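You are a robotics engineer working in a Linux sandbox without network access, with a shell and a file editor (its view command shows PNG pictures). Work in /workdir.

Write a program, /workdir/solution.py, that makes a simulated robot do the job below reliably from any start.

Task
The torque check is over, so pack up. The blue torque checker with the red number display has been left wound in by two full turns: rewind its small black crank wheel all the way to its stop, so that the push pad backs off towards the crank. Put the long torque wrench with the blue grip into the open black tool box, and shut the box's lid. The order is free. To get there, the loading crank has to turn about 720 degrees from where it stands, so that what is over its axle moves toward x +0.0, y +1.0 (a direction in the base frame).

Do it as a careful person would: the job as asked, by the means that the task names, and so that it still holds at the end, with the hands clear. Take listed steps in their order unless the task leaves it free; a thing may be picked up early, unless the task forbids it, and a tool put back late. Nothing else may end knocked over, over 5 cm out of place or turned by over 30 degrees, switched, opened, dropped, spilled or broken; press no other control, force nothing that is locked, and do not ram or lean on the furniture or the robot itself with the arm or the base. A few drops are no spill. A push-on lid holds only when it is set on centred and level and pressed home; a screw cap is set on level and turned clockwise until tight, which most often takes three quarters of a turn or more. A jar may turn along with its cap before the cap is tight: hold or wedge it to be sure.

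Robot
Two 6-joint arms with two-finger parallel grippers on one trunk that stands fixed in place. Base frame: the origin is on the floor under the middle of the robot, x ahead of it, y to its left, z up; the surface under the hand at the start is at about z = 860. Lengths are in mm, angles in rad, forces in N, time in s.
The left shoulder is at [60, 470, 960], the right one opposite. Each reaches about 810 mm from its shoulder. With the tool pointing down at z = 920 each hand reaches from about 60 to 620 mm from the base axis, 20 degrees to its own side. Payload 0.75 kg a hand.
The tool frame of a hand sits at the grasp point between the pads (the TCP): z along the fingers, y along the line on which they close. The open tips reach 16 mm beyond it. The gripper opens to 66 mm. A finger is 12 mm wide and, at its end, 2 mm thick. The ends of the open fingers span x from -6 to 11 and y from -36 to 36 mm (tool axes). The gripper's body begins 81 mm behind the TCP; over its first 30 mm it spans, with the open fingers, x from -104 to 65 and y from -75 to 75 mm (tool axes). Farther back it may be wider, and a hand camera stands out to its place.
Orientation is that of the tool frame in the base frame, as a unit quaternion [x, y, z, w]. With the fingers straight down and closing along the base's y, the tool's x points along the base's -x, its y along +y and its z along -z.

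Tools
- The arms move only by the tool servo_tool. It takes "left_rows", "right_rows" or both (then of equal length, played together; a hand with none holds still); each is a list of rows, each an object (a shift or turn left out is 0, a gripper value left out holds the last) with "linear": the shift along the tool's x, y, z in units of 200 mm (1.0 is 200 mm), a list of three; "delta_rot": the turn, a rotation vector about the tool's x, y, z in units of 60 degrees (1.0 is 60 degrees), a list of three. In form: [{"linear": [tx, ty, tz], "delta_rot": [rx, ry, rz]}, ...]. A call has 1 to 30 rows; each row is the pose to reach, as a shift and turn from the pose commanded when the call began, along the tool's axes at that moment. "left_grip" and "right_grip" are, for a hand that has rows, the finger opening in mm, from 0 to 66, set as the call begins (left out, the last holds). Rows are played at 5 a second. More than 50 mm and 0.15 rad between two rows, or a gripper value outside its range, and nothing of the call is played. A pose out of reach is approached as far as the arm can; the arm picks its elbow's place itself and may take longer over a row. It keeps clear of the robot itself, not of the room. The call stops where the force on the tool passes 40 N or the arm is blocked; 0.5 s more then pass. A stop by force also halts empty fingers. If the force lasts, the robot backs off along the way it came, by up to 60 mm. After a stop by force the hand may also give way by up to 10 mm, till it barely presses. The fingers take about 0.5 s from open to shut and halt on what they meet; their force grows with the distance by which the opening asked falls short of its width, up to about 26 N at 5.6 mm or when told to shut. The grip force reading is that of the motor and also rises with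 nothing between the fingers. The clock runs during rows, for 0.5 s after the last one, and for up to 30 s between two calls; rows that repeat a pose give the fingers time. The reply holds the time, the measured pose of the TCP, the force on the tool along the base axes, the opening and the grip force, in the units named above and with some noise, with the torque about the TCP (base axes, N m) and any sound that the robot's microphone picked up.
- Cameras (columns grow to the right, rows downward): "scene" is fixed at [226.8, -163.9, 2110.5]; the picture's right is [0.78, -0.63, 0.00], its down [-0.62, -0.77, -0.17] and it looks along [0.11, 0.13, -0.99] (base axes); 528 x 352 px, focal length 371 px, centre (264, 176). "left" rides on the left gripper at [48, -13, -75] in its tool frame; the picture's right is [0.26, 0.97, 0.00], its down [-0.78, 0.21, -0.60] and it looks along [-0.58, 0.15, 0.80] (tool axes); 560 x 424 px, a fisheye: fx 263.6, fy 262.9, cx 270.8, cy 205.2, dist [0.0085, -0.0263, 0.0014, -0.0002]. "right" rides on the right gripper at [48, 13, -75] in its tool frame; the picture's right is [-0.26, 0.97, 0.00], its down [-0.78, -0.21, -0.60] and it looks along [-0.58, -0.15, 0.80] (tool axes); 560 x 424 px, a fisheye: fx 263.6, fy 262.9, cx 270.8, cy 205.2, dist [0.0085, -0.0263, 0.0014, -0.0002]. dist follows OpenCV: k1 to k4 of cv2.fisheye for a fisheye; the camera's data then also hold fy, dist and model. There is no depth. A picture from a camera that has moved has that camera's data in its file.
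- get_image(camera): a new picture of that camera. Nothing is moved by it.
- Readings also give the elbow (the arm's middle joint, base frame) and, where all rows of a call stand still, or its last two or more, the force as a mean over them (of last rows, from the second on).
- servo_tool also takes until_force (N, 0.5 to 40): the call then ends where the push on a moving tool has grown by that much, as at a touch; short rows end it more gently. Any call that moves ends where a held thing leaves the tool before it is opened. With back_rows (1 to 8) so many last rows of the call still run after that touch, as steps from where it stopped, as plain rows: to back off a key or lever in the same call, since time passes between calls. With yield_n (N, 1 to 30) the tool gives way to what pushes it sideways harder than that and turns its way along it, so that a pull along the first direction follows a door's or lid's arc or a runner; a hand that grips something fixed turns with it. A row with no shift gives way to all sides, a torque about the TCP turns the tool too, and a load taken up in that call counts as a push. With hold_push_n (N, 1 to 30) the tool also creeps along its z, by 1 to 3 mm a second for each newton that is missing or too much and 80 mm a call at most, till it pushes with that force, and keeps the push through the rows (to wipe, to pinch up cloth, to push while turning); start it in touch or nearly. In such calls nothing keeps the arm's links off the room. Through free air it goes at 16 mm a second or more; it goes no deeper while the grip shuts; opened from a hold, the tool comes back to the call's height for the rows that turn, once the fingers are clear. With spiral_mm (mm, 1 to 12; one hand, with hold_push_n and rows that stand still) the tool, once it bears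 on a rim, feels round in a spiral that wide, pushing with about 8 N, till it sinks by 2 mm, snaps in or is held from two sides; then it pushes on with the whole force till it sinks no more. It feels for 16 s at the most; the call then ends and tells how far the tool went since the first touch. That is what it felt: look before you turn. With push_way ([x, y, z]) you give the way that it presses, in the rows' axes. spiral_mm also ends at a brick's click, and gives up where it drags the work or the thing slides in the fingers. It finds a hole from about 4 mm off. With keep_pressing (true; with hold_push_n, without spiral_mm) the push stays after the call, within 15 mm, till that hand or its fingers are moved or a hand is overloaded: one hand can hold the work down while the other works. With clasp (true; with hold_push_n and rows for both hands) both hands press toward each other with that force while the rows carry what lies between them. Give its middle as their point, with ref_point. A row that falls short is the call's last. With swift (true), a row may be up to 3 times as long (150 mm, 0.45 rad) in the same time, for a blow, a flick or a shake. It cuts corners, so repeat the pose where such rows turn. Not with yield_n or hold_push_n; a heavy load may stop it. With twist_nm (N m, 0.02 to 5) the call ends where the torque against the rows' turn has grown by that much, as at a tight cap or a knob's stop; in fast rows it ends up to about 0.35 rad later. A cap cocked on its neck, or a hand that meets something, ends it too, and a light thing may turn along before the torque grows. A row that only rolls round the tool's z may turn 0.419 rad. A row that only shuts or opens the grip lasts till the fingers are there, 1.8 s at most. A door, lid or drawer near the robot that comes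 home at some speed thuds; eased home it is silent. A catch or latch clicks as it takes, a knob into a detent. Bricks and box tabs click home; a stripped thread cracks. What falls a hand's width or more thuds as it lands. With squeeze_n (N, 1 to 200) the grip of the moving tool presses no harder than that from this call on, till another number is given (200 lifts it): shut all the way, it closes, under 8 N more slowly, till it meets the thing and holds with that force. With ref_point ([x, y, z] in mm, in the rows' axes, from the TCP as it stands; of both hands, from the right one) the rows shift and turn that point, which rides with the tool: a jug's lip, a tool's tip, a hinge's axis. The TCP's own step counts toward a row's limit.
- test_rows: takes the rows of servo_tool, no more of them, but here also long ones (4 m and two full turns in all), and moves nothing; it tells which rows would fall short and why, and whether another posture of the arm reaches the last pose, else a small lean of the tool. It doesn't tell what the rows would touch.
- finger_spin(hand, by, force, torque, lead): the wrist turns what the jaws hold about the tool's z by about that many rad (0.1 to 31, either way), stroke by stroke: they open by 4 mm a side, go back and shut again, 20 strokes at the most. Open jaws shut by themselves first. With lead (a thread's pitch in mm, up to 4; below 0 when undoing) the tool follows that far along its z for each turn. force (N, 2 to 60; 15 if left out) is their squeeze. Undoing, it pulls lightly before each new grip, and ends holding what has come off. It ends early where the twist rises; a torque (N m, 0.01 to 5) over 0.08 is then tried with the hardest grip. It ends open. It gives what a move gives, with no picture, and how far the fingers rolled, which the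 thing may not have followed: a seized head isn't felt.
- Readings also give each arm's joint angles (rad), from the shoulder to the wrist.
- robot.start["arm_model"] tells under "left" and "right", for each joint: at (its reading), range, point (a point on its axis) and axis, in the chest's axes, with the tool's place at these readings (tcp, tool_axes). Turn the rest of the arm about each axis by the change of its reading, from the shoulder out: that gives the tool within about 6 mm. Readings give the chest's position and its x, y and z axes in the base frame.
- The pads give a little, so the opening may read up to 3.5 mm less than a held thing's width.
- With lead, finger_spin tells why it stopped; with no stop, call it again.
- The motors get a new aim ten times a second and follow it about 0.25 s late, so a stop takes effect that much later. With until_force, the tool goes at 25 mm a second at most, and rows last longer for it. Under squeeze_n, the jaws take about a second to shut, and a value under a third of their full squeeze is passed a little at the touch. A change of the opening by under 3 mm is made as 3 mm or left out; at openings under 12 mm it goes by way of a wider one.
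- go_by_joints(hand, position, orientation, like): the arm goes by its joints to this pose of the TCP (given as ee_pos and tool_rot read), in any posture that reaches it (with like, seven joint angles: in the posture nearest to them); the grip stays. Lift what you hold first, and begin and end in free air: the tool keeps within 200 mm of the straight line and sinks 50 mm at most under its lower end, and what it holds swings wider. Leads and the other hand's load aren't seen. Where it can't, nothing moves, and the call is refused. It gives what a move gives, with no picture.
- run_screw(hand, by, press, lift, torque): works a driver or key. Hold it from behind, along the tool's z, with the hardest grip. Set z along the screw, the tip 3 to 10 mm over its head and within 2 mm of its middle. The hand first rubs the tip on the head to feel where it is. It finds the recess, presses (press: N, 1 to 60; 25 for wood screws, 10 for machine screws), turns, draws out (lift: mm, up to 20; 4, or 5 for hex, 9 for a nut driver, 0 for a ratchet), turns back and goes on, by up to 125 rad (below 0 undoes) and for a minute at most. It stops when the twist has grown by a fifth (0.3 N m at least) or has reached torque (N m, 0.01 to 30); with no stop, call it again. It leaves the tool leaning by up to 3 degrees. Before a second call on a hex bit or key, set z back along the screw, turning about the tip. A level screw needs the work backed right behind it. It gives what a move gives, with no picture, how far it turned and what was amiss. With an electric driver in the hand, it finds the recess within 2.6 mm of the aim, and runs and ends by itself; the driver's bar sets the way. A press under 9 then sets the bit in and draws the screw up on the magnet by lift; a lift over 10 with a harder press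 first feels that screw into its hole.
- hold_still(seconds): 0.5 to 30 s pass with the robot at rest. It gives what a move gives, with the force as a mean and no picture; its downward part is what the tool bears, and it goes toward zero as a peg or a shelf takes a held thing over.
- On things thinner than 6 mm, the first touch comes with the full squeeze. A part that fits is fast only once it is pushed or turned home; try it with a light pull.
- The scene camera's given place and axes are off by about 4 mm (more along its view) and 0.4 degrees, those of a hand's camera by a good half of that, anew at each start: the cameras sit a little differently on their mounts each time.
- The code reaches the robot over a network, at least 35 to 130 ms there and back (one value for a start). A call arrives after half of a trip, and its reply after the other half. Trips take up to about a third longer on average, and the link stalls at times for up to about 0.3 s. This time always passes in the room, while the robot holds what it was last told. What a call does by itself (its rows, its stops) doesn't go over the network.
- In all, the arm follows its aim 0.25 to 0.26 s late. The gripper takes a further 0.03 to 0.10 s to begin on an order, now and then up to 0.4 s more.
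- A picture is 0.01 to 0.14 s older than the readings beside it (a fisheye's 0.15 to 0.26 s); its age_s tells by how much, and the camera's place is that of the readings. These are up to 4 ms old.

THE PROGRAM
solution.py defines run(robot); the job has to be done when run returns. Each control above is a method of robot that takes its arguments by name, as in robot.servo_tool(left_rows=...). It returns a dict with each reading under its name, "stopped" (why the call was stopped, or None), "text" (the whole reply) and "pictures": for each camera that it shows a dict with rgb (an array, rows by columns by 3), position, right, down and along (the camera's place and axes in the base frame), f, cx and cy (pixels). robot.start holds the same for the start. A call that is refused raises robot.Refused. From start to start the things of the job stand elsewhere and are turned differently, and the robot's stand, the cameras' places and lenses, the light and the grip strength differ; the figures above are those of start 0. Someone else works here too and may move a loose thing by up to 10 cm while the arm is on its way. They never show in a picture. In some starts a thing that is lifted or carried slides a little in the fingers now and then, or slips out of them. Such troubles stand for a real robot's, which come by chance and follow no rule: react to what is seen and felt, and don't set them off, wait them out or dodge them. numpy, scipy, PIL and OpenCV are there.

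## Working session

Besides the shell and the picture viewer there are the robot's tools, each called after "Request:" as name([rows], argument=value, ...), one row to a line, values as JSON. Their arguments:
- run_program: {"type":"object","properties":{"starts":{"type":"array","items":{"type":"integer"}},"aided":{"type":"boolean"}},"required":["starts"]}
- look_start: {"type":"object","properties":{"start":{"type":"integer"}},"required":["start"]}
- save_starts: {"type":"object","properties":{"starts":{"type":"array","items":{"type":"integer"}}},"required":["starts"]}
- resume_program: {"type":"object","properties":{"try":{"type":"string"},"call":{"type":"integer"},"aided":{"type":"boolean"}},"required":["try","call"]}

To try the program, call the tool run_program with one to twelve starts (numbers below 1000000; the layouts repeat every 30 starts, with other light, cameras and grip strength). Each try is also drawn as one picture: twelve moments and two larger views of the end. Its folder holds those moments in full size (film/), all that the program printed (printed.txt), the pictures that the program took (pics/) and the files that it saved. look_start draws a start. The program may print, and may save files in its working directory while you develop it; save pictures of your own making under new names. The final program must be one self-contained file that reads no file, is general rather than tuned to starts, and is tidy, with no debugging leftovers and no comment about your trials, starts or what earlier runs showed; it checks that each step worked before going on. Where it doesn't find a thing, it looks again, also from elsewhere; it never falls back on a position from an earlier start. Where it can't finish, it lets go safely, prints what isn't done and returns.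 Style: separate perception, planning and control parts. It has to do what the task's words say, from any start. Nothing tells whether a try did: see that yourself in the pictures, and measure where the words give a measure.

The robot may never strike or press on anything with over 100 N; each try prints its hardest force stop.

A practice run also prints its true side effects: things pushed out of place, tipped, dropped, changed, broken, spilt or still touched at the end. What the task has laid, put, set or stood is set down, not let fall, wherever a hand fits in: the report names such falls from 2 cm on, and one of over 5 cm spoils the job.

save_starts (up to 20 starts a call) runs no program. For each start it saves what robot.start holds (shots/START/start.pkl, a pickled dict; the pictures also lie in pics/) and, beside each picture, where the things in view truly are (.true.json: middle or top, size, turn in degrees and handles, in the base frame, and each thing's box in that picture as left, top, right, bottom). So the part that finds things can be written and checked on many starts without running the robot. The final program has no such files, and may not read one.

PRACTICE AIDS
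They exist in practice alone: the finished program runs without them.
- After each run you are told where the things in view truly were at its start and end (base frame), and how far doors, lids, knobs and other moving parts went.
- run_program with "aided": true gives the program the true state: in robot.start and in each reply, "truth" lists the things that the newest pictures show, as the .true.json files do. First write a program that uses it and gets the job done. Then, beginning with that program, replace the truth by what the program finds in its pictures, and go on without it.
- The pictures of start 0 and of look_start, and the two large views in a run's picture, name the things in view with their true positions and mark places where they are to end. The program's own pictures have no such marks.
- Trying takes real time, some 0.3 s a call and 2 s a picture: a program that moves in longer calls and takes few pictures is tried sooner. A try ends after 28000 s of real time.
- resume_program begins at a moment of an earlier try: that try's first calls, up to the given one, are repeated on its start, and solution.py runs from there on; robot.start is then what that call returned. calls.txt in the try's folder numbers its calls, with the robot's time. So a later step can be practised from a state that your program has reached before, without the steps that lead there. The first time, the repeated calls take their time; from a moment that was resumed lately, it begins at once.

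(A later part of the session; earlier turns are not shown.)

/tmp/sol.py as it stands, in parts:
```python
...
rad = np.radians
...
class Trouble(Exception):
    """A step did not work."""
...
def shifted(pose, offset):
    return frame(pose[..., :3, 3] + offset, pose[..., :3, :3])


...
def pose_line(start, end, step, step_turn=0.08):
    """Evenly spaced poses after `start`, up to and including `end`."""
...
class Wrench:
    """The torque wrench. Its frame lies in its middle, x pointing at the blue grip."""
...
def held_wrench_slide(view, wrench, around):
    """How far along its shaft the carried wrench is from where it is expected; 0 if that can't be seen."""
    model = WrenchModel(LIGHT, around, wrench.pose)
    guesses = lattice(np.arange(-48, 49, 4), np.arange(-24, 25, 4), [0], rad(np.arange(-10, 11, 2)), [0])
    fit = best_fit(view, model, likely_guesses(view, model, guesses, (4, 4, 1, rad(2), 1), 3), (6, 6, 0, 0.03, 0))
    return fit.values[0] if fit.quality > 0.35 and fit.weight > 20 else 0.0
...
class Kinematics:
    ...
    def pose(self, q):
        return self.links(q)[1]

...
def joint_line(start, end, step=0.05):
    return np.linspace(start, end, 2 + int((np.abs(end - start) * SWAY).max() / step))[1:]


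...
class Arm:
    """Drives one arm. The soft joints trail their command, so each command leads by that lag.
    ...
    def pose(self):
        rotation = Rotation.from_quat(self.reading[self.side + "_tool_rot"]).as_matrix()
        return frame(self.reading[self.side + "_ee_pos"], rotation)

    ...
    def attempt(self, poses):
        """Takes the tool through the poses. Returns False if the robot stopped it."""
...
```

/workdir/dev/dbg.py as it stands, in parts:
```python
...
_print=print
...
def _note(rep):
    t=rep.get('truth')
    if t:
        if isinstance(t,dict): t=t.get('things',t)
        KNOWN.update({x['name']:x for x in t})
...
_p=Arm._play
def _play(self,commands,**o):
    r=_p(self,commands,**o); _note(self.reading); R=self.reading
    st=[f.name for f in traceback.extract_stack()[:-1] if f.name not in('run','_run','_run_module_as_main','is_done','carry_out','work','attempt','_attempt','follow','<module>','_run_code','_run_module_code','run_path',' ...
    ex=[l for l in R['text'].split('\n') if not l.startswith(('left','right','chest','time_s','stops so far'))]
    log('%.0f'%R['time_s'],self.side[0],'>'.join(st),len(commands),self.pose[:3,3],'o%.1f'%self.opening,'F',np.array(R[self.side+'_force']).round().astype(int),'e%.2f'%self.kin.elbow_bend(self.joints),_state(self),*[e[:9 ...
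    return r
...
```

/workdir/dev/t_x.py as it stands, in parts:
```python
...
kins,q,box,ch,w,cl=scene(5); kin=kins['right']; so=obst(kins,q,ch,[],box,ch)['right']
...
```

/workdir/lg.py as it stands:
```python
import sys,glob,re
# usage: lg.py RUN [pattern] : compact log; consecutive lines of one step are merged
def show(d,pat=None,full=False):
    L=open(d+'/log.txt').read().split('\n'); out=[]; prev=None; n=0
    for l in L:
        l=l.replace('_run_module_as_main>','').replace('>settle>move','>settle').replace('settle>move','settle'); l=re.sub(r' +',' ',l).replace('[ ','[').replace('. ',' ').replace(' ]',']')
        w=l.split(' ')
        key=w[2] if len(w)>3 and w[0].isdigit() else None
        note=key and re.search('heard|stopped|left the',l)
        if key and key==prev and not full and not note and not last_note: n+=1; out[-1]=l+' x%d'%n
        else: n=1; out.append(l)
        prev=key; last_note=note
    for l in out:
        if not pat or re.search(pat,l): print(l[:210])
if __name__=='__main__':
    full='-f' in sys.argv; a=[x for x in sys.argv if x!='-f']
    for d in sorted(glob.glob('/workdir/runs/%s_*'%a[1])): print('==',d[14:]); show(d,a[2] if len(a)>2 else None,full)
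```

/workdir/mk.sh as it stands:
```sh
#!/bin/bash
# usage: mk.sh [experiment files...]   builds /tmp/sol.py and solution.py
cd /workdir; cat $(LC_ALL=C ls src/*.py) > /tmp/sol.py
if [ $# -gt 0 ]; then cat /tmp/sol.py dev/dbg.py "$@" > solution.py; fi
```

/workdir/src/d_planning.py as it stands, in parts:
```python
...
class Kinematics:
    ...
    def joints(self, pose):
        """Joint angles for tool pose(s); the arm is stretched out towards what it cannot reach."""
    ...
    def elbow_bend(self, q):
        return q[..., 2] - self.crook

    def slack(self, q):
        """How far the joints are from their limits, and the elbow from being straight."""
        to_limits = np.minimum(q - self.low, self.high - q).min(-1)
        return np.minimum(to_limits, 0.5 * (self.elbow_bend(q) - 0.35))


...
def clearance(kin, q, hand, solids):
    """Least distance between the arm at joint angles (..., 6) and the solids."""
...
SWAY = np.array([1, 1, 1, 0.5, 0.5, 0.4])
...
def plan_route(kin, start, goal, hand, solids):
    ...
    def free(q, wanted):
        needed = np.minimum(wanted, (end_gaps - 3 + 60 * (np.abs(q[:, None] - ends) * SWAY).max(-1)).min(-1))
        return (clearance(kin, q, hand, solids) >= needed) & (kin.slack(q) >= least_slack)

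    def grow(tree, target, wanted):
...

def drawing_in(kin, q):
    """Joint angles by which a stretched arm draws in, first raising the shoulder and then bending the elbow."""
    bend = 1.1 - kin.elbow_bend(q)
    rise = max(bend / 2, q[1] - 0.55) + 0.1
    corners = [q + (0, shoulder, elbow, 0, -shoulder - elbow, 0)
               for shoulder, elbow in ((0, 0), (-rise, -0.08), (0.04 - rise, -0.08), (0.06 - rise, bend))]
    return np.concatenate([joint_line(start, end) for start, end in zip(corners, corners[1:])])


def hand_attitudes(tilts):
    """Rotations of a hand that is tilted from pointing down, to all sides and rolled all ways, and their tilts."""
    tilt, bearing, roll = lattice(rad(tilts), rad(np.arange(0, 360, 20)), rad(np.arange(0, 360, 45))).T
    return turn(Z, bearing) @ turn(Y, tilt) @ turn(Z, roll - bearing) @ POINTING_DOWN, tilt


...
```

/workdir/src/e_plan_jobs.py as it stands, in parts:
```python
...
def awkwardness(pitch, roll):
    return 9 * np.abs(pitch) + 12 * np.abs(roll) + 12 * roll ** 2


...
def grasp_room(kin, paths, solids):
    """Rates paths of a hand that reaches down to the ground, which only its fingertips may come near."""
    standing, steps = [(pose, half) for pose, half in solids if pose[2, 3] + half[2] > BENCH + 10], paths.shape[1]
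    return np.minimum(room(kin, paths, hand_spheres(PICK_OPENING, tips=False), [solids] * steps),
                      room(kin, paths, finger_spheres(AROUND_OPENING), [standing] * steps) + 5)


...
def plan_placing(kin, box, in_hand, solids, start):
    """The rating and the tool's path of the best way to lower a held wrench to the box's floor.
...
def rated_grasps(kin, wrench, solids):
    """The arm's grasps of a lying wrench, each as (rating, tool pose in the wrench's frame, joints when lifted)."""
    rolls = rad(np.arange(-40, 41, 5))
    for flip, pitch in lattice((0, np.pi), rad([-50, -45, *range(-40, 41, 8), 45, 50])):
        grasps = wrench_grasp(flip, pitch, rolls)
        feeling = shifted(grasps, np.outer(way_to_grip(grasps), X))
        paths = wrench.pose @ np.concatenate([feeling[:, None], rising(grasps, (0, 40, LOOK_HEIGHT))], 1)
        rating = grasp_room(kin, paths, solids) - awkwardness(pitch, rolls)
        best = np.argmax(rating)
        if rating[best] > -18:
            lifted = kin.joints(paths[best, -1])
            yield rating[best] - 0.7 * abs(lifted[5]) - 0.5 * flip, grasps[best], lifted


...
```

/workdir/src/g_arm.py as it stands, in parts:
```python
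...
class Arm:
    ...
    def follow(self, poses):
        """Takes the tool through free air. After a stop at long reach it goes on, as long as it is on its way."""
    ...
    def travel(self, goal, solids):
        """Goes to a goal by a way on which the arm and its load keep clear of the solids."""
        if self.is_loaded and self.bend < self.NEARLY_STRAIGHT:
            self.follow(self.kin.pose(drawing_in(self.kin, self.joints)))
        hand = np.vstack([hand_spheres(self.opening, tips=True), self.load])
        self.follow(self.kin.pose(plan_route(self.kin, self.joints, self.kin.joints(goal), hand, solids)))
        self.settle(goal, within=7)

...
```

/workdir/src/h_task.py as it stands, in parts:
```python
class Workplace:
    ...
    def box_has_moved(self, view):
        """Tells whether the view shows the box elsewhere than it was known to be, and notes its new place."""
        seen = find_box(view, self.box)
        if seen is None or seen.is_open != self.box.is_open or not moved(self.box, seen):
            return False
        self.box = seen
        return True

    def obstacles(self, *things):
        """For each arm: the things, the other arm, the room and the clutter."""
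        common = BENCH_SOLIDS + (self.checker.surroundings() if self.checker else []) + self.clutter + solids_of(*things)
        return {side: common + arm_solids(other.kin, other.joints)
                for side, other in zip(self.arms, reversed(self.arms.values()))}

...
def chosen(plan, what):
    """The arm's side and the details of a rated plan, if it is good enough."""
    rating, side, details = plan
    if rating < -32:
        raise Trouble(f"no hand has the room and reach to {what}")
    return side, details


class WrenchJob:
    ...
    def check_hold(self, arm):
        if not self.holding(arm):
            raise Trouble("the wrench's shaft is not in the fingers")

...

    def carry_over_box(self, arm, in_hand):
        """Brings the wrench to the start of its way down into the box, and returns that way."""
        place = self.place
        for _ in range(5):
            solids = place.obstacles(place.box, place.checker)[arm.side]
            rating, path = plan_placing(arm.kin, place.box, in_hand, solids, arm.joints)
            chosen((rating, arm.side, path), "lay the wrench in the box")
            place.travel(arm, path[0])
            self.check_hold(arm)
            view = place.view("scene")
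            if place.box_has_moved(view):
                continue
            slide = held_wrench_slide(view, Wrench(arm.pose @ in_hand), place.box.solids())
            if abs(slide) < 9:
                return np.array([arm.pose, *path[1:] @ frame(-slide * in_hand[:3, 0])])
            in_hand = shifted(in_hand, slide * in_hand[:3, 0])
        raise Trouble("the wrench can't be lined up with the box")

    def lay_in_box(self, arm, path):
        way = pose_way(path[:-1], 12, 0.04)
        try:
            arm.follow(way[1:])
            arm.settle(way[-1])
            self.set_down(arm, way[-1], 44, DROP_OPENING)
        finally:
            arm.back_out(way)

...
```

Request:
resume_program(try="028_start5", call=166)

```text
start 5: the program ran to its end; ended at 375 s after 24 calls; force stops 18, the hardest at 40 N; side effects: wrench is still touched; wrench does not stay where it was left; picture: runs/029_start5/film.png
truly, at the start (base frame, mm): loading crank middle [558.0, 420.0, 919.0], turned to 720.0 degrees (shut 0.0, open 1080.0); torque wrench middle [514.0, -233.0, 873.0], turned -168.0 degrees; tool box middle [464.0, 134.0, 921.0], turned -103.0 degrees; tool box lid middle [634.0, 94.0, 1077.0], turned to 105.0 degrees (shut 0.0, open 105.0); tool battery middle [600.0, -341.0, 892.0], turned -90.0 degrees; red rag middle [503.0, -701.0, 861.0], its own corners [[374.0, -638.0, 861.0], [436.0, -825.0, 862.0], [625.0, -763.0, 861.0], [563.0, -576.0, 861.0]], 100% lying open; torque checker push pad middle [674.0, 420.0, 919.0], slid to -0.0 (shut 0.0, open 26.0)
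truly, at the end (base frame, mm): loading crank middle [558.0, 420.0, 919.0], turned to 720.0 degrees (shut 0.0, open 1080.0); torque wrench middle [474.0, 138.0, 1089.0], turned -105.0 degrees; tool box middle [464.0, 134.0, 921.0], turned -103.0 degrees; tool box lid middle [634.0, 94.0, 1077.0], turned to 105.0 degrees (shut 0.0, open 105.0); torque checker push pad middle [674.0, 420.0, 919.0], slid to -0.0 (shut 0.0, open 26.0)
truly, parts that move: loading crank turns from 0 (shut) to 1080 (open) degrees: 720 at the start, 720 to 720 on the way, 720 at the end; tool box lid turns from 0 (shut) to 105 (open) degrees: 105 at the start, 105 to 105 on the way, 105 at the end; torque checker push pad slides from 0 (shut) to 26 (open) mm: -0 at the start, -0 to -0 on the way, -0 at the end; thirty millimetre black bolt drawer slides from 0 (shut) to 126 (open) mm: 0 at the start, 0 to 0 on the way, 0 at the end; twelve millimetre brass bolt drawer slides from 0 (shut) to 126 (open) mm: 0 at the start, 0 to 0 on the way, 0 at the end; twelve millimetre black bolt drawer slides from 0 (shut) to 126 (open) mm: 0 at the start, 0 to 0 on the way, 0 at the end; thirty millimetre stainless bolt drawer slides from 0 (shut) to 126 (open) mm: 0 at the start, 0 to 0 on the way, 0 at the end; thirty-five millimetre black bolt drawer slides from 0 (shut) to 126 (open) mm: 0 at the start, 0 to 0 on the way, 0 at the end
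in -0.3 0.020 stopped in row 8  e0.61 [0.298, -0.438] [ 465.  131. 1052.] [1. 2. 0.] t322
in -0.3 0.020 stopped in row 6  e0.64 [0.296, -0.404] [ 464.  128. 1038.] [-2. -2. -3.] t323
in -0.3 0.020 stopped in row 7  e0.68 [0.293, -0.368] [ 463.  125. 1025.] [-3. -3. -4.] t325
in -0.3 0.020 stopped in row 6  e0.70 [0.293, -0.348] [ 462.  123. 1015.] [-7. -8. -4.] t327
in -0.3 0.020 stopped in row 7  e0.73 [0.292, -0.322] [ 461.  120. 1005.] [-4. -6. -3.] t329
up stopped in row 6  e0.75 [0.341, -0.3] [460. 118. 995.] [5. 8. 0.] t330
out ok e0.54 [0.001, -0.012] [ 464.  135. 1081.] [-23. -27. -13.] t334
in -0.4 0.020 stopped in row 6  e0.56 [0.4, -0.485] [ 463.  133. 1068.] [-11. -12.  -6.] t340
in -0.4 0.020 stopped in row 6  e0.60 [0.398, -0.45] [ 462.  131. 1053.] [-17. -21. -12.] t342
in -0.4 0.020 stopped in row 6  e0.60 [0.397, -0.447] [ 462.  130. 1051.] [-4. -6. -3.] t344
in -0.4 0.020 stopped in row 6  e0.63 [0.397, -0.418] [ 460.  128. 1038.] [2. 4. 0.] t346
in -0.4 0.020 stopped in row 6  e0.66 [0.394, -0.389] [ 459.  126. 1027.] [3. 4. 1.] t347
up stopped in row 6  e0.68 [0.343, -0.366] [ 458.  123. 1017.] [ 1. -0. -1.] t349
out ok e0.54 [-0.0, -0.008] [ 465.  134. 1080.] [-17. -20. -10.] t352
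in -0.3 0.008 stopped in row 8  e0.57 [0.299, -0.477] [ 465.  133. 1067.] [-6. -7. -5.] t358
in -0.3 0.008 stopped in row 6  e0.59 [0.298, -0.454] [ 465.  131. 1058.] [8. 9. 3.] t360
in -0.3 0.008 stopped in row 7  e0.62 [0.298, -0.429] [ 464.  130. 1048.] [-3. -3. -1.] t362
in -0.3 0.008 stopped in row 7  e0.66 [0.294, -0.393] [ 463.  128. 1036.] [-4. -4. -3.] t364
in -0.3 0.008 stopped in row 7  e0.68 [0.295, -0.37] [ 462.  127. 1026.] [ 1.  3. -0.] t366
up stopped in row 6  e0.70 [0.343, -0.352] [ 461.  124. 1017.] [-2. -2. -2.] t367
out ok e0.54 [0.0, -0.011] [ 464.  134. 1080.] [-6. -6. -4.] t370
```

```bash
cd /workdir; cat > dev/x_in.py <<'E'
def run(robot):
    _note(robot.start)
    arm=Arm(robot,'right'); kin=arm.kin; arm.load=np.ones((1,4))
    arm.commanded=kin.pose(np.array([0.92,0.744,0.727,0.469,0.528,-0.718])); top=arm.joints
    def d(s,e): return np.array([0,s,e,0,-s-e,0])
    def go(cs,js,name):
        cs=[arm.joints]+[top+d(*c) for c in cs]
        ok=arm.attempt(kin.pose(np.concatenate([joint_line(a,b,js) for a,b in zip(cs,cs[1:])]))); R=arm.reading
        _print(name,'ok' if ok else R['stopped'][:17],'e%.2f'%arm.bend,(arm.joints-top)[1:3].round(3).tolist(),arm.pose[:3,3].round(),np.round(R['right_force']),'t%.0f'%R['time_s'])
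        return ok
    for name,cs in (('B',[(0.03,0.03),(-0.3,-0.05),(-0.26,-0.05),(-0.24,0.5)]),('A',[(0.03,0.01),(-0.3,0.5)]),('C',[(0.03,0.08),(-0.08,-0.05),(-0.3,-0.05),(-0.26,-0.05),(-0.24,0.5)]),('D',[(0.0,0.12),(-0.12,-0.05),(-0.3,-0.05),(-0.26,-0.05),(-0.24,0.5)])):
        go(cs,0.03,name)
        go([(0,0)],0.03,' out')
        robot.hold_still(seconds=6)
E
./mk.sh dev/x_in.py
```

```text
(no output)
```

Request:
resume_program(try="028_start5", call=166)

```text
start 5: the program ran to its end; ended at 365 s after 12 calls; force stops 5, the hardest at 40 N; side effects: wrench is still touched; picture: runs/030_start5/film.png
truly, at the start (base frame, mm): loading crank middle [558.0, 420.0, 919.0], turned to 720.0 degrees (shut 0.0, open 1080.0); torque wrench middle [514.0, -233.0, 873.0], turned -168.0 degrees; tool box middle [464.0, 134.0, 921.0], turned -103.0 degrees; tool box lid middle [634.0, 94.0, 1077.0], turned to 105.0 degrees (shut 0.0, open 105.0); tool battery middle [600.0, -341.0, 892.0], turned -90.0 degrees; red rag middle [503.0, -701.0, 861.0], its own corners [[374.0, -638.0, 861.0], [436.0, -825.0, 862.0], [625.0, -763.0, 861.0], [563.0, -576.0, 861.0]], 100% lying open; torque checker push pad middle [674.0, 420.0, 919.0], slid to -0.0 (shut 0.0, open 26.0)
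truly, at the end (base frame, mm): loading crank middle [558.0, 420.0, 919.0], turned to 720.0 degrees (shut 0.0, open 1080.0); torque wrench middle [476.0, 139.0, 1069.0], turned -106.0 degrees; tool box middle [464.0, 134.0, 921.0], turned -103.0 degrees; tool box lid middle [634.0, 94.0, 1077.0], turned to 105.0 degrees (shut 0.0, open 105.0); torque checker push pad middle [674.0, 420.0, 919.0], slid to -0.0 (shut 0.0, open 26.0)
truly, parts that move: loading crank turns from 0 (shut) to 1080 (open) degrees: 720 at the start, 720 to 720 on the way, 720 at the end; tool box lid turns from 0 (shut) to 105 (open) degrees: 105 at the start, 105 to 105 on the way, 105 at the end; torque checker push pad slides from 0 (shut) to 26 (open) mm: -0 at the start, -0 to -0 on the way, -0 at the end
B stopped in row 14 e0.56 [0.035, 0.013] [ 461.  133. 1036.] [7. 9. 3.] t323
 out ok e0.55 [0.035, 0.005] [ 466.  138. 1050.] [  9.  12. -15.] t324
A stopped in row 3  e0.56 [0.029, 0.009] [ 468.  138. 1056.] [-10. -10.  -5.] t332
 out ok e0.54 [0.028, -0.007] [ 466.  137. 1058.] [ 12.  18. -11.] t334
C stopped in row 20 e0.55 [0.024, 0.002] [ 461.  134. 1051.] [7. 8. 4.] t345
 out stopped in row 4  e0.56 [0.024, 0.01] [ 467.  136. 1056.] [-0. -0. -1.] t346
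D stopped in row 18 e0.60 [0.024, 0.049] [ 462.  133. 1034.] [7. 8. 3.] t357
 out ok e0.56 [0.024, 0.017] [ 465.  137. 1054.] [  9.  11. -14.] t359
```

```bash
cd /workdir; python - <<'E'
p='src/g_arm.py'; s=open(p).read()
s=s.replace('''        if self.is_loaded and self.bend < self.NEARLY_STRAIGHT:
            self.follow(self.kin.pose(drawing_in(self.kin, self.joints)))
''','')
open(p,'w').write(s)

p='src/d_planning.py'; s=open(p).read()
a=s.index('def drawing_in'); b=s.index('def hand_attitudes'); s=s[:a]+s[b:]
s=s.replace('''        needed = np.minimum(wanted, (end_gaps - 3 + 60 * (np.abs(q[:, None] - ends) * SWAY).max(-1)).min(-1))
        return (clearance(kin, q, hand, solids) >= needed) & (kin.slack(q) >= least_slack)
''','''        """Tells where the arm has room and a bent elbow; near the way's ends, as much as they have will do."""
        from_ends = (np.abs(q[:, None] - ends) * SWAY).max(-1)
        least_gap = np.minimum(wanted, (end_gaps - 3 + 60 * from_ends).min(-1))
        least_bend = np.minimum(0.95, (kin.elbow_bend(ends) - 0.03 + 0.2 * from_ends).min(-1))
        return ((clearance(kin, q, hand, solids) >= least_gap) & (kin.elbow_bend(q) >= least_bend)
                & (kin.slack(q) >= least_slack))
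''')
open(p,'w').write(s)

p='src/e_plan_jobs.py'; s=open(p).read()
s=s.replace('''        rating = grasp_room(kin, paths, solids) - awkwardness(pitch, rolls)
        best = np.argmax(rating)
        if rating[best] > -18:
            lifted = kin.joints(paths[best, -1])
            yield rating[best] - 0.7 * abs(lifted[5]) - 0.5 * flip, grasps[best], lifted
''','''        lifted = kin.joints(paths[:, -1])
        rating = grasp_room(kin, paths, solids) - awkwardness(pitch, rolls) - 20 * np.maximum(1.1 - kin.elbow_bend(lifted), 0)
        best = np.argmax(rating)
        if rating[best] > -18:
            yield rating[best] - 0.7 * abs(lifted[best, 5]) - 0.5 * flip, grasps[best], lifted[best]
''')
open(p,'w').write(s)

p='src/h_task.py'; s=open(p).read()
a=s.index('    def carry_over_box'); b=s.index('    def lay_in_box')
s=s[:a]+'''    def carry_over_box(self, arm, in_hand):
        """Brings the wrench over the box, looks how it lies in the fingers, and returns its way down."""
        place, sighted = self.place, False
        for _ in range(5):
            solids = place.obstacles(place.box, place.checker)[arm.side]
            rating, path = plan_placing(arm.kin, place.box, in_hand, solids, arm.joints)
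            chosen((rating, arm.side, path), "lay the wrench in the box")
            if sighted and len(pose_line(arm.pose, path[0], 36, rad(12))) == 1:
                return np.array([arm.pose, *path[1:]])
            place.travel(arm, path[0])
            self.check_hold(arm)
            view = place.view("scene")
            sighted = not place.box_has_moved(view)
            slide = held_wrench_slide(view, Wrench(arm.pose @ in_hand), place.box.solids())
            in_hand = shifted(in_hand, slide * in_hand[:3, 0])
        raise Trouble("the wrench can't be lined up with the box")

'''+s[b:]
open(p,'w').write(s)
E
./mk.sh dev/none.py; cd dev; python t_x.py | tail -5; cat t_rand.py
```

```text
9 -9 [ 0.92  0.74  0.76  0.48  0.53 -0.73] [16. 58.] 58 0.7
10 -11 [ 0.92  0.75  0.73  0.47  0.54 -0.72] [ 9. 58.] 45 0.6
11 -10 [ 0.92  0.75  0.74  0.47  0.53 -0.72] [ 7. 58.] 54 0.7
12 -11 [ 0.92  0.76  0.72  0.44  0.53 -0.69] [13. 58.] 43 0.6
13 -10 [ 0.92  0.75  0.74  0.47  0.53 -0.72] [18. 58.] 37 0.5
from scenes import *
for s in map(int,sys.argv[1:]):
    kins,q,box,ch,w,cl=scene(s); rng=np.random.default_rng(s); sol=obst(kins,q,ch,cl,box,ch); out=[]
    for k in range(9):
        w2=shoved(w,box,ch,cl,rng) if k else w
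        r,side,g=plan_pick(kins,w2,box,sol)
        if side is None: out.append('NONE'); continue
        c=clearance(kins[side],kins[side].joints(rising((w2.pose@g)[None],(0,40,110))[0]),hand_spheres(PICK_OPENING,False),sol[side]).min()
        out.append('%.0f/%.0f%s r%.0f'%(r,c,side[0],abs(np.degrees(np.arctan2(g[1,2],-g[2,2])))))
    print(s,' | '.join(out),flush=True)
```

```bash
cd /workdir; python - <<'E'
p='dev/dbg.py'; s=open(p).read()
s=s.replace("    r=_p(self,commands,**o); _note","    NCALL[0]+=1\n    if NCALL[0]>520: raise SystemExit\n    r=_p(self,commands,**o); _note")
open(p,'w').write(s)
E
./mk.sh dev/none.py
```

```text
(no output)
```

Request:
run_program(starts=[5,6,8,9,15,18], aided=true)

```text
start 5: the program ran to its end; ended at 540 s after 236 calls; force stops 0; side effects: none; picture: runs/031_start5/film.png
truly, at the start (base frame, mm): loading crank middle [558.0, 420.0, 919.0], turned to 720.0 degrees (shut 0.0, open 1080.0); torque wrench middle [514.0, -233.0, 873.0], turned -168.0 degrees; tool box middle [464.0, 134.0, 921.0], turned -103.0 degrees; tool box lid middle [634.0, 94.0, 1077.0], turned to 105.0 degrees (shut 0.0, open 105.0); tool battery middle [600.0, -341.0, 892.0], turned -90.0 degrees; red rag middle [503.0, -701.0, 861.0], its own corners [[374.0, -638.0, 861.0], [436.0, -825.0, 862.0], [625.0, -763.0, 861.0], [563.0, -576.0, 861.0]], 100% lying open; torque checker push pad middle [674.0, 420.0, 919.0], slid to -0.0 (shut 0.0, open 26.0)
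truly, at the end (base frame, mm): loading crank middle [558.0, 420.0, 919.0], turned to -0.0 degrees (shut 0.0, open 1080.0); tool box middle [464.0, 134.0, 922.0], turned -103.0 degrees; tool box lid middle [463.0, 134.0, 1027.0], turned to -0.0 degrees (shut 0.0, open 105.0); torque checker screw nut middle [618.0, 420.0, 919.0], slid to -0.0 (shut -1.0, open 37.0); tool battery middle [600.0, -341.0, 892.0], turned -90.0 degrees; torque checker push pad middle [650.0, 420.0, 919.0], slid to -0.0 (shut 0.0, open 26.0); red rag middle [503.0, -701.0, 861.0], its own corners [[374.0, -638.0, 861.0], [436.0, -825.0, 862.0], [625.0, -763.0, 861.0], [563.0, -576.0, 861.0]], 100% lying open
truly, parts that move: loading crank turns from 0 (shut) to 1080 (open) degrees: 720 at the start, -0 to 720 on the way, -0 at the end; tool box lid turns from 0 (shut) to 105 (open) degrees: 105 at the start, -0 to 105 on the way, -0 at the end; torque checker push pad slides from 0 (shut) to 26 (open) mm: -0 at the start, -0 to -0 on the way, -0 at the end; thirty millimetre black bolt drawer slides from 0 (shut) to 126 (open) mm: 0 at the start, 0 to 0 on the way, 0 at the end; twelve millimetre black bolt drawer slides from 0 (shut) to 126 (open) mm: 0 at the start, 0 to 0 on the way, 0 at the end; twelve millimetre brass bolt drawer slides from 0 (shut) to 126 (open) mm: 0 at the start, 0 to 0 on the way, 0 at the end; thirty millimetre stainless bolt drawer slides from 0 (shut) to 126 (open) mm: 0 at the start, 0 to 0 on the way, 0 at the end; thirty-five millimetre black bolt drawer slides from 0 (shut) to 126 (open) mm: 0 at the start, 0 to 0 on the way, 0 at the end
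All done.

start 6: the program ran to its end; ended at 551 s after 252 calls; force stops 0; side effects: none; picture: runs/031_start6/film.png
truly, at the start (base frame, mm): loading crank middle [508.0, 420.0, 919.0], turned to 720.0 degrees (shut 0.0, open 1080.0); torque wrench middle [480.0, -184.0, 873.0], turned -176.0 degrees; tool box middle [404.0, 151.0, 921.0], turned -101.0 degrees; tool box lid middle [575.0, 118.0, 1077.0], turned to 105.0 degrees (shut 0.0, open 105.0); torque checker push pad middle [624.0, 420.0, 919.0], slid to -0.0 (shut 0.0, open 26.0); red rag middle [453.0, -701.0, 861.0], its own corners [[324.0, -638.0, 861.0], [386.0, -825.0, 862.0], [575.0, -763.0, 861.0], [513.0, -576.0, 861.0]], 100% lying open; tool battery middle [550.0, -281.0, 892.0], turned -90.0 degrees
truly, at the end (base frame, mm): loading crank middle [508.0, 420.0, 919.0], turned to 0.0 degrees (shut 0.0, open 1080.0); tool box middle [404.0, 151.0, 922.0], turned -101.0 degrees; tool box lid middle [403.0, 151.0, 1027.0], turned to -0.0 degrees (shut 0.0, open 105.0); torque checker screw nut middle [569.0, 420.0, 919.0], slid to 0.0 (shut -1.0, open 37.0); torque checker push pad middle [600.0, 420.0, 919.0], slid to -0.0 (shut 0.0, open 26.0); red rag middle [453.0, -701.0, 861.0], its own corners [[324.0, -638.0, 861.0], [386.0, -825.0, 862.0], [575.0, -763.0, 861.0], [513.0, -576.0, 861.0]], 100% lying open; tool battery middle [550.0, -281.0, 892.0], turned -90.0 degrees
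truly, parts that move: loading crank turns from 0 (shut) to 1080 (open) degrees: 720 at the start, -0 to 720 on the way, 0 at the end; tool box lid turns from 0 (shut) to 105 (open) degrees: 105 at the start, -0 to 105 on the way, -0 at the end; torque checker push pad slides from 0 (shut) to 26 (open) mm: -0 at the start, -0 to -0 on the way, -0 at the end; thirty millimetre black bolt drawer slides from 0 (shut) to 126 (open) mm: 0 at the start, 0 to 0 on the way, 0 at the end; twelve millimetre black bolt drawer slides from 0 (shut) to 126 (open) mm: 0 at the start, 0 to 0 on the way, 0 at the end; twelve millimetre brass bolt drawer slides from 0 (shut) to 126 (open) mm: 0 at the start, 0 to 0 on the way, 0 at the end; thirty millimetre stainless bolt drawer slides from 0 (shut) to 126 (open) mm: 0 at the start, 0 to 0 on the way, 0 at the end; battery charger power switch turns from 0 (shut) to 90 (open) degrees: 0 at the start, 0 to 0 on the way, 0 at the end
Trouble: the wrench is not where it was
All done.

start 8: the program ran to its end; ended at 561 s after 242 calls; force stops 0; side effects: none; picture: runs/031_start8/film.png
truly, at the start (base frame, mm): loading crank middle [558.0, 420.0, 919.0], turned to 720.0 degrees (shut 0.0, open 1080.0); torque wrench middle [536.0, -183.0, 873.0], turned 173.0 degrees; tool box middle [424.0, 110.0, 921.0], turned -88.0 degrees; tool box lid middle [598.0, 115.0, 1077.0], turned to 105.0 degrees (shut 0.0, open 105.0); red rag middle [503.0, -701.0, 861.0], its own corners [[374.0, -638.0, 861.0], [436.0, -825.0, 862.0], [625.0, -763.0, 861.0], [563.0, -576.0, 861.0]], 100% lying open; tool battery middle [600.0, -301.0, 892.0], turned -90.0 degrees; torque checker push pad middle [674.0, 420.0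, 919.0], slid to -0.0 (shut 0.0, open 26.0)
truly, at the end (base frame, mm): loading crank middle [558.0, 420.0, 919.0], turned to -0.0 degrees (shut 0.0, open 1080.0); tool box middle [424.0, 110.0, 922.0], turned -88.0 degrees; tool box lid middle [423.0, 110.0, 1027.0], turned to -0.0 degrees (shut 0.0, open 105.0); torque checker screw nut middle [618.0, 420.0, 919.0], slid to -0.0 (shut -1.0, open 37.0); torque checker push pad middle [650.0, 420.0, 919.0], slid to -0.0 (shut 0.0, open 26.0); red rag middle [503.0, -701.0, 861.0], its own corners [[374.0, -638.0, 861.0], [436.0, -825.0, 862.0], [625.0, -763.0, 861.0], [563.0, -576.0, 861.0]], 100% lying open; tool battery middle [600.0, -301.0, 892.0], turned -90.0 degrees
truly, parts that move: loading crank turns from 0 (shut) to 1080 (open) degrees: 720 at the start, -0 to 720 on the way, -0 at the end; tool box lid turns from 0 (shut) to 105 (open) degrees: 105 at the start, -0 to 105 on the way, -0 at the end; torque checker push pad slides from 0 (shut) to 26 (open) mm: -0 at the start, -0 to -0 on the way, -0 at the end; thirty millimetre black bolt drawer slides from 0 (shut) to 126 (open) mm: 0 at the start, 0 to 0 on the way, 0 at the end; twelve millimetre black bolt drawer slides from 0 (shut) to 126 (open) mm: 0 at the start, 0 to 0 on the way, 0 at the end; twelve millimetre brass bolt drawer slides from 0 (shut) to 126 (open) mm: 0 at the start, 0 to 0 on the way, 0 at the end; thirty millimetre stainless bolt drawer slides from 0 (shut) to 126 (open) mm: 0 at the start, 0 to 0 on the way, 0 at the end; battery charger power switch turns from 0 (shut) to 90 (open) degrees: 0 at the start, 0 to 0 on the way, 0 at the end
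All done.

start 9: the program ran to its end; ended at 575 s after 271 calls; force stops 0; side effects: none; picture: runs/031_start9/film.png
truly, at the start (base frame, mm): loading crank middle [458.0, 420.0, 919.0], turned to 720.0 degrees (shut 0.0, open 1080.0); torque wrench middle [441.0, -108.0, 873.0], turned 177.0 degrees; tool box middle [383.0, 160.0, 921.0], turned 82.0 degrees; tool box lid middle [210.0, 183.0, 1077.0], turned to 105.0 degrees (shut 0.0, open 105.0); torque checker push pad middle [574.0, 420.0, 919.0], slid to -0.0 (shut 0.0, open 26.0); red rag middle [403.0, -701.0, 861.0], its own corners [[274.0, -638.0, 861.0], [336.0, -825.0, 862.0], [525.0, -763.0, 861.0], [463.0, -576.0, 861.0]], 100% lying open; tool battery middle [500.0, -238.0, 892.0], turned -90.0 degrees
truly, at the end (base frame, mm): loading crank middle [458.0, 420.0, 919.0], turned to 0.0 degrees (shut 0.0, open 1080.0); tool box middle [383.0, 160.0, 922.0], turned 83.0 degrees; tool box lid middle [384.0, 160.0, 1027.0], turned to -0.0 degrees (shut 0.0, open 105.0); torque checker screw nut middle [519.0, 420.0, 919.0], slid to 0.0 (shut -1.0, open 37.0); torque checker push pad middle [550.0, 420.0, 919.0], slid to -0.0 (shut 0.0, open 26.0); red rag middle [403.0, -701.0, 861.0], its own corners [[274.0, -638.0, 861.0], [336.0, -825.0, 862.0], [525.0, -763.0, 861.0], [463.0, -576.0, 861.0]], 100% lying open; tool battery middle [500.0, -238.0, 892.0], turned -90.0 degrees
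truly, parts that move: loading crank turns from 0 (shut) to 1080 (open) degrees: 720 at the start, -0 to 720 on the way, 0 at the end; tool box lid turns from 0 (shut) to 105 (open) degrees: 105 at the start, -0 to 105 on the way, -0 at the end; torque checker push pad slides from 0 (shut) to 26 (open) mm: -0 at the start, -0 to -0 on the way, -0 at the end; battery charger power switch turns from 0 (shut) to 90 (open) degrees: 0 at the start, 0 to 0 on the way, 0 at the end; thirty millimetre black bolt drawer slides from 0 (shut) to 126 (open) mm: 0 at the start, 0 to 0 on the way, 0 at the end; twelve millimetre black bolt drawer slides from 0 (shut) to 126 (open) mm: 0 at the start, 0 to 0 on the way, 0 at the end; twelve millimetre brass bolt drawer slides from 0 (shut) to 126 (open) mm: 0 at the start, 0 to 0 on the way, 0 at the end; twelve millimetre stainless bolt drawer slides from 0 (shut) to 126 (open) mm: 0 at the start, 0 to 0 on the way, 0 at the end
All done.

start 15: the program ran to its end; ended at 581 s after 271 calls; force stops 0; side effects: none; picture: runs/031_start15/film.png
truly, at the start (base frame, mm): loading crank middle [508.0, 470.0, 919.0], turned to 720.0 degrees (shut 0.0, open 1080.0); torque wrench middle [515.0, -184.0, 873.0], turned -13.0 degrees; tool box middle [431.0, 106.0, 921.0], turned -98.0 degrees; tool box lid middle [604.0, 82.0, 1077.0], turned to 105.0 degrees (shut 0.0, open 105.0); red rag middle [453.0, -651.0, 861.0], its own corners [[324.0, -588.0, 861.0], [386.0, -775.0, 862.0], [575.0, -713.0, 861.0], [513.0, -526.0, 861.0]], 100% lying open; tool battery middle [550.0, -299.0, 892.0], turned -90.0 degrees; torque checker push pad middle [624.0, 470.0, 919.0], slid to -0.0 (shut 0.0, open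 26.0)
truly, at the end (base frame, mm): loading crank middle [508.0, 470.0, 919.0], turned to -0.0 degrees (shut 0.0, open 1080.0); torque wrench middle [434.0, 102.0, 877.0], turned 83.0 degrees; tool box middle [431.0, 106.0, 922.0], turned -98.0 degrees; tool box lid middle [430.0, 106.0, 1027.0], turned to -0.0 degrees (shut 0.0, open 105.0); torque checker screw nut middle [568.0, 470.0, 919.0], slid to -0.0 (shut -1.0, open 37.0); torque checker push pad middle [600.0, 470.0, 919.0], slid to -0.0 (shut 0.0, open 26.0); red rag middle [453.0, -651.0, 861.0], its own corners [[324.0, -588.0, 861.0], [386.0, -775.0, 862.0], [575.0, -713.0, 861.0], [513.0, -526.0, 861.0]], 100% lying open; tool battery middle [550.0, -299.0, 892.0], turned -90.0 degrees
truly, parts that move: loading crank turns from 0 (shut) to 1080 (open) degrees: 720 at the start, -0 to 720 on the way, -0 at the end; tool box lid turns from 0 (shut) to 105 (open) degrees: 105 at the start, -0 to 105 on the way, -0 at the end; torque checker push pad slides from 0 (shut) to 26 (open) mm: -0 at the start, -0 to -0 on the way, -0 at the end; twelve millimetre black bolt drawer slides from 0 (shut) to 126 (open) mm: 0 at the start, 0 to 0 on the way, 0 at the end; thirty millimetre black bolt drawer slides from 0 (shut) to 126 (open) mm: 0 at the start, 0 to 0 on the way, 0 at the end; thirty millimetre stainless bolt drawer slides from 0 (shut) to 126 (open) mm: 0 at the start, 0 to 0 on the way, 0 at the end; sixteen millimetre black bolt drawer slides from 0 (shut) to 126 (open) mm: 0 at the start, 0 to 0 on the way, 0 at the end; thirty-five millimetre black bolt drawer slides from 0 (shut) to 126 (open) mm: 0 at the start, 0 to 0 on the way, 0 at the end
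All done.

start 18: the program ran to its end; ended at 509 s after 240 calls; force stops 0; side effects: none; picture: runs/031_start18/film.png
truly, at the start (base frame, mm): loading crank middle [508.0, 220.0, 919.0], turned to 720.0 degrees (shut 0.0, open 1080.0); torque wrench middle [498.0, -350.0, 873.0], turned -171.0 degrees; tool box middle [431.0, -70.0, 921.0], turned 58.0 degrees; tool box lid middle [282.0, 21.0, 1077.0], turned to 105.0 degrees (shut 0.0, open 105.0); tool battery middle [550.0, -474.0, 892.0], turned -90.0 degrees
truly, at the end (base frame, mm): loading crank middle [508.0, 220.0, 919.0], turned to 0.0 degrees (shut 0.0, open 1080.0); tool box middle [431.0, -70.0, 922.0], turned 58.0 degrees; tool box lid middle [432.0, -71.0, 1027.0], turned to -0.0 degrees (shut 0.0, open 105.0); tool battery middle [550.0, -474.0, 892.0], turned -90.0 degrees; torque checker screw nut middle [569.0, 220.0, 919.0], slid to 0.0 (shut -1.0, open 37.0)
truly, parts that move: loading crank turns from 0 (shut) to 1080 (open) degrees: 720 at the start, -0 to 720 on the way, 0 at the end; tool box lid turns from 0 (shut) to 105 (open) degrees: 105 at the start, -0 to 105 on the way, -0 at the end; battery charger power switch turns from 0 (shut) to 90 (open) degrees: 0 at the start, 0 to 0 on the way, 0 at the end; thirty millimetre black bolt drawer slides from 0 (shut) to 126 (open) mm: 0 at the start, 0 to 0 on the way, 0 at the end; twelve millimetre black bolt drawer slides from 0 (shut) to 126 (open) mm: 0 at the start, 0 to 0 on the way, 0 at the end; twelve millimetre brass bolt drawer slides from 0 (shut) to 126 (open) mm: 0 at the start, 0 to 0 on the way, 0 at the end; thirty millimetre stainless bolt drawer slides from 0 (shut) to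 126 (open) mm: 0 at the start, 0 to 0 on the way, 0 at the end; torque checker push pad slides from 0 (shut) to 26 (open) mm: -0 at the start, -0 to -0 on the way, -0 at the end
All done.
```

```bash
cd /workdir; ls; cp -r src old/src_v031; wc -l src/*; python lg.py 031 'set_down>grip|!!|stopped' | cut -c1-220 | head -60
```

```text
dev
lg.py
mk.sh
mont.py
old
pics
runs
shots
show_truth.py
solution.py
src
start0
v
   93 src/a_geometry.py
  110 src/b_things.py
  245 src/c_perception.py
  132 src/cc_models.py
  156 src/cd_finders.py
  200 src/d_planning.py
  192 src/e_plan_jobs.py
  158 src/g_arm.py
  430 src/h_task.py
 1716 total
== 031_start15
191 r lay_in_box>set_down>grip 4 [435.8 103.6 888.6] o30.3 F [12 14 -1] e0.62 W[434, 102, 877] 83/0 p0 B[431, 106] -98 L105.0
!! All done.
== 031_start18
126 r lay_in_box>set_down>grip 4 [427.5 -72.4 882.8] o30.3 F [4 4 -5] e1.22 W[426, -66, 877] 63/0 p0 B[431, -70] 58 L105.0
!! All done.
== 031_start5
123 r lay_in_box>set_down>grip 4 [466.4 120.2 876.7] o30.2 F [-1 -1 -2] e0.63 W[471, 124, 877] -106/0 p0 B[464, 134] -103 L105.0
!! All done.
== 031_start6
!! Trouble: the wrench is not where it was
158 r lay_in_box>set_down>grip 4 [400.7 126 883.7] o30.4 F [-5 -7 -3] e0.69 W[395, 146, 877] -100/0 p0 B[404, 151] -101 L105.0
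!! All done.
== 031_start8
136 r lay_in_box>set_down>grip 4 [425 92.7 885.1] o30.3 F [-10 -11 -2] e0.67 W[430, 105, 877] -88/0 p0 B[424, 110] -88 L105.0
!! All done.
== 031_start9
184 r lay_in_box>set_down>grip 4 [380.4 144.2 894.7] o30.1 F [-8 -14 -4] e0.62 W[368, 162, 877] -92/0 p0 B[383, 160] 82 L105.0
!! All done.
```

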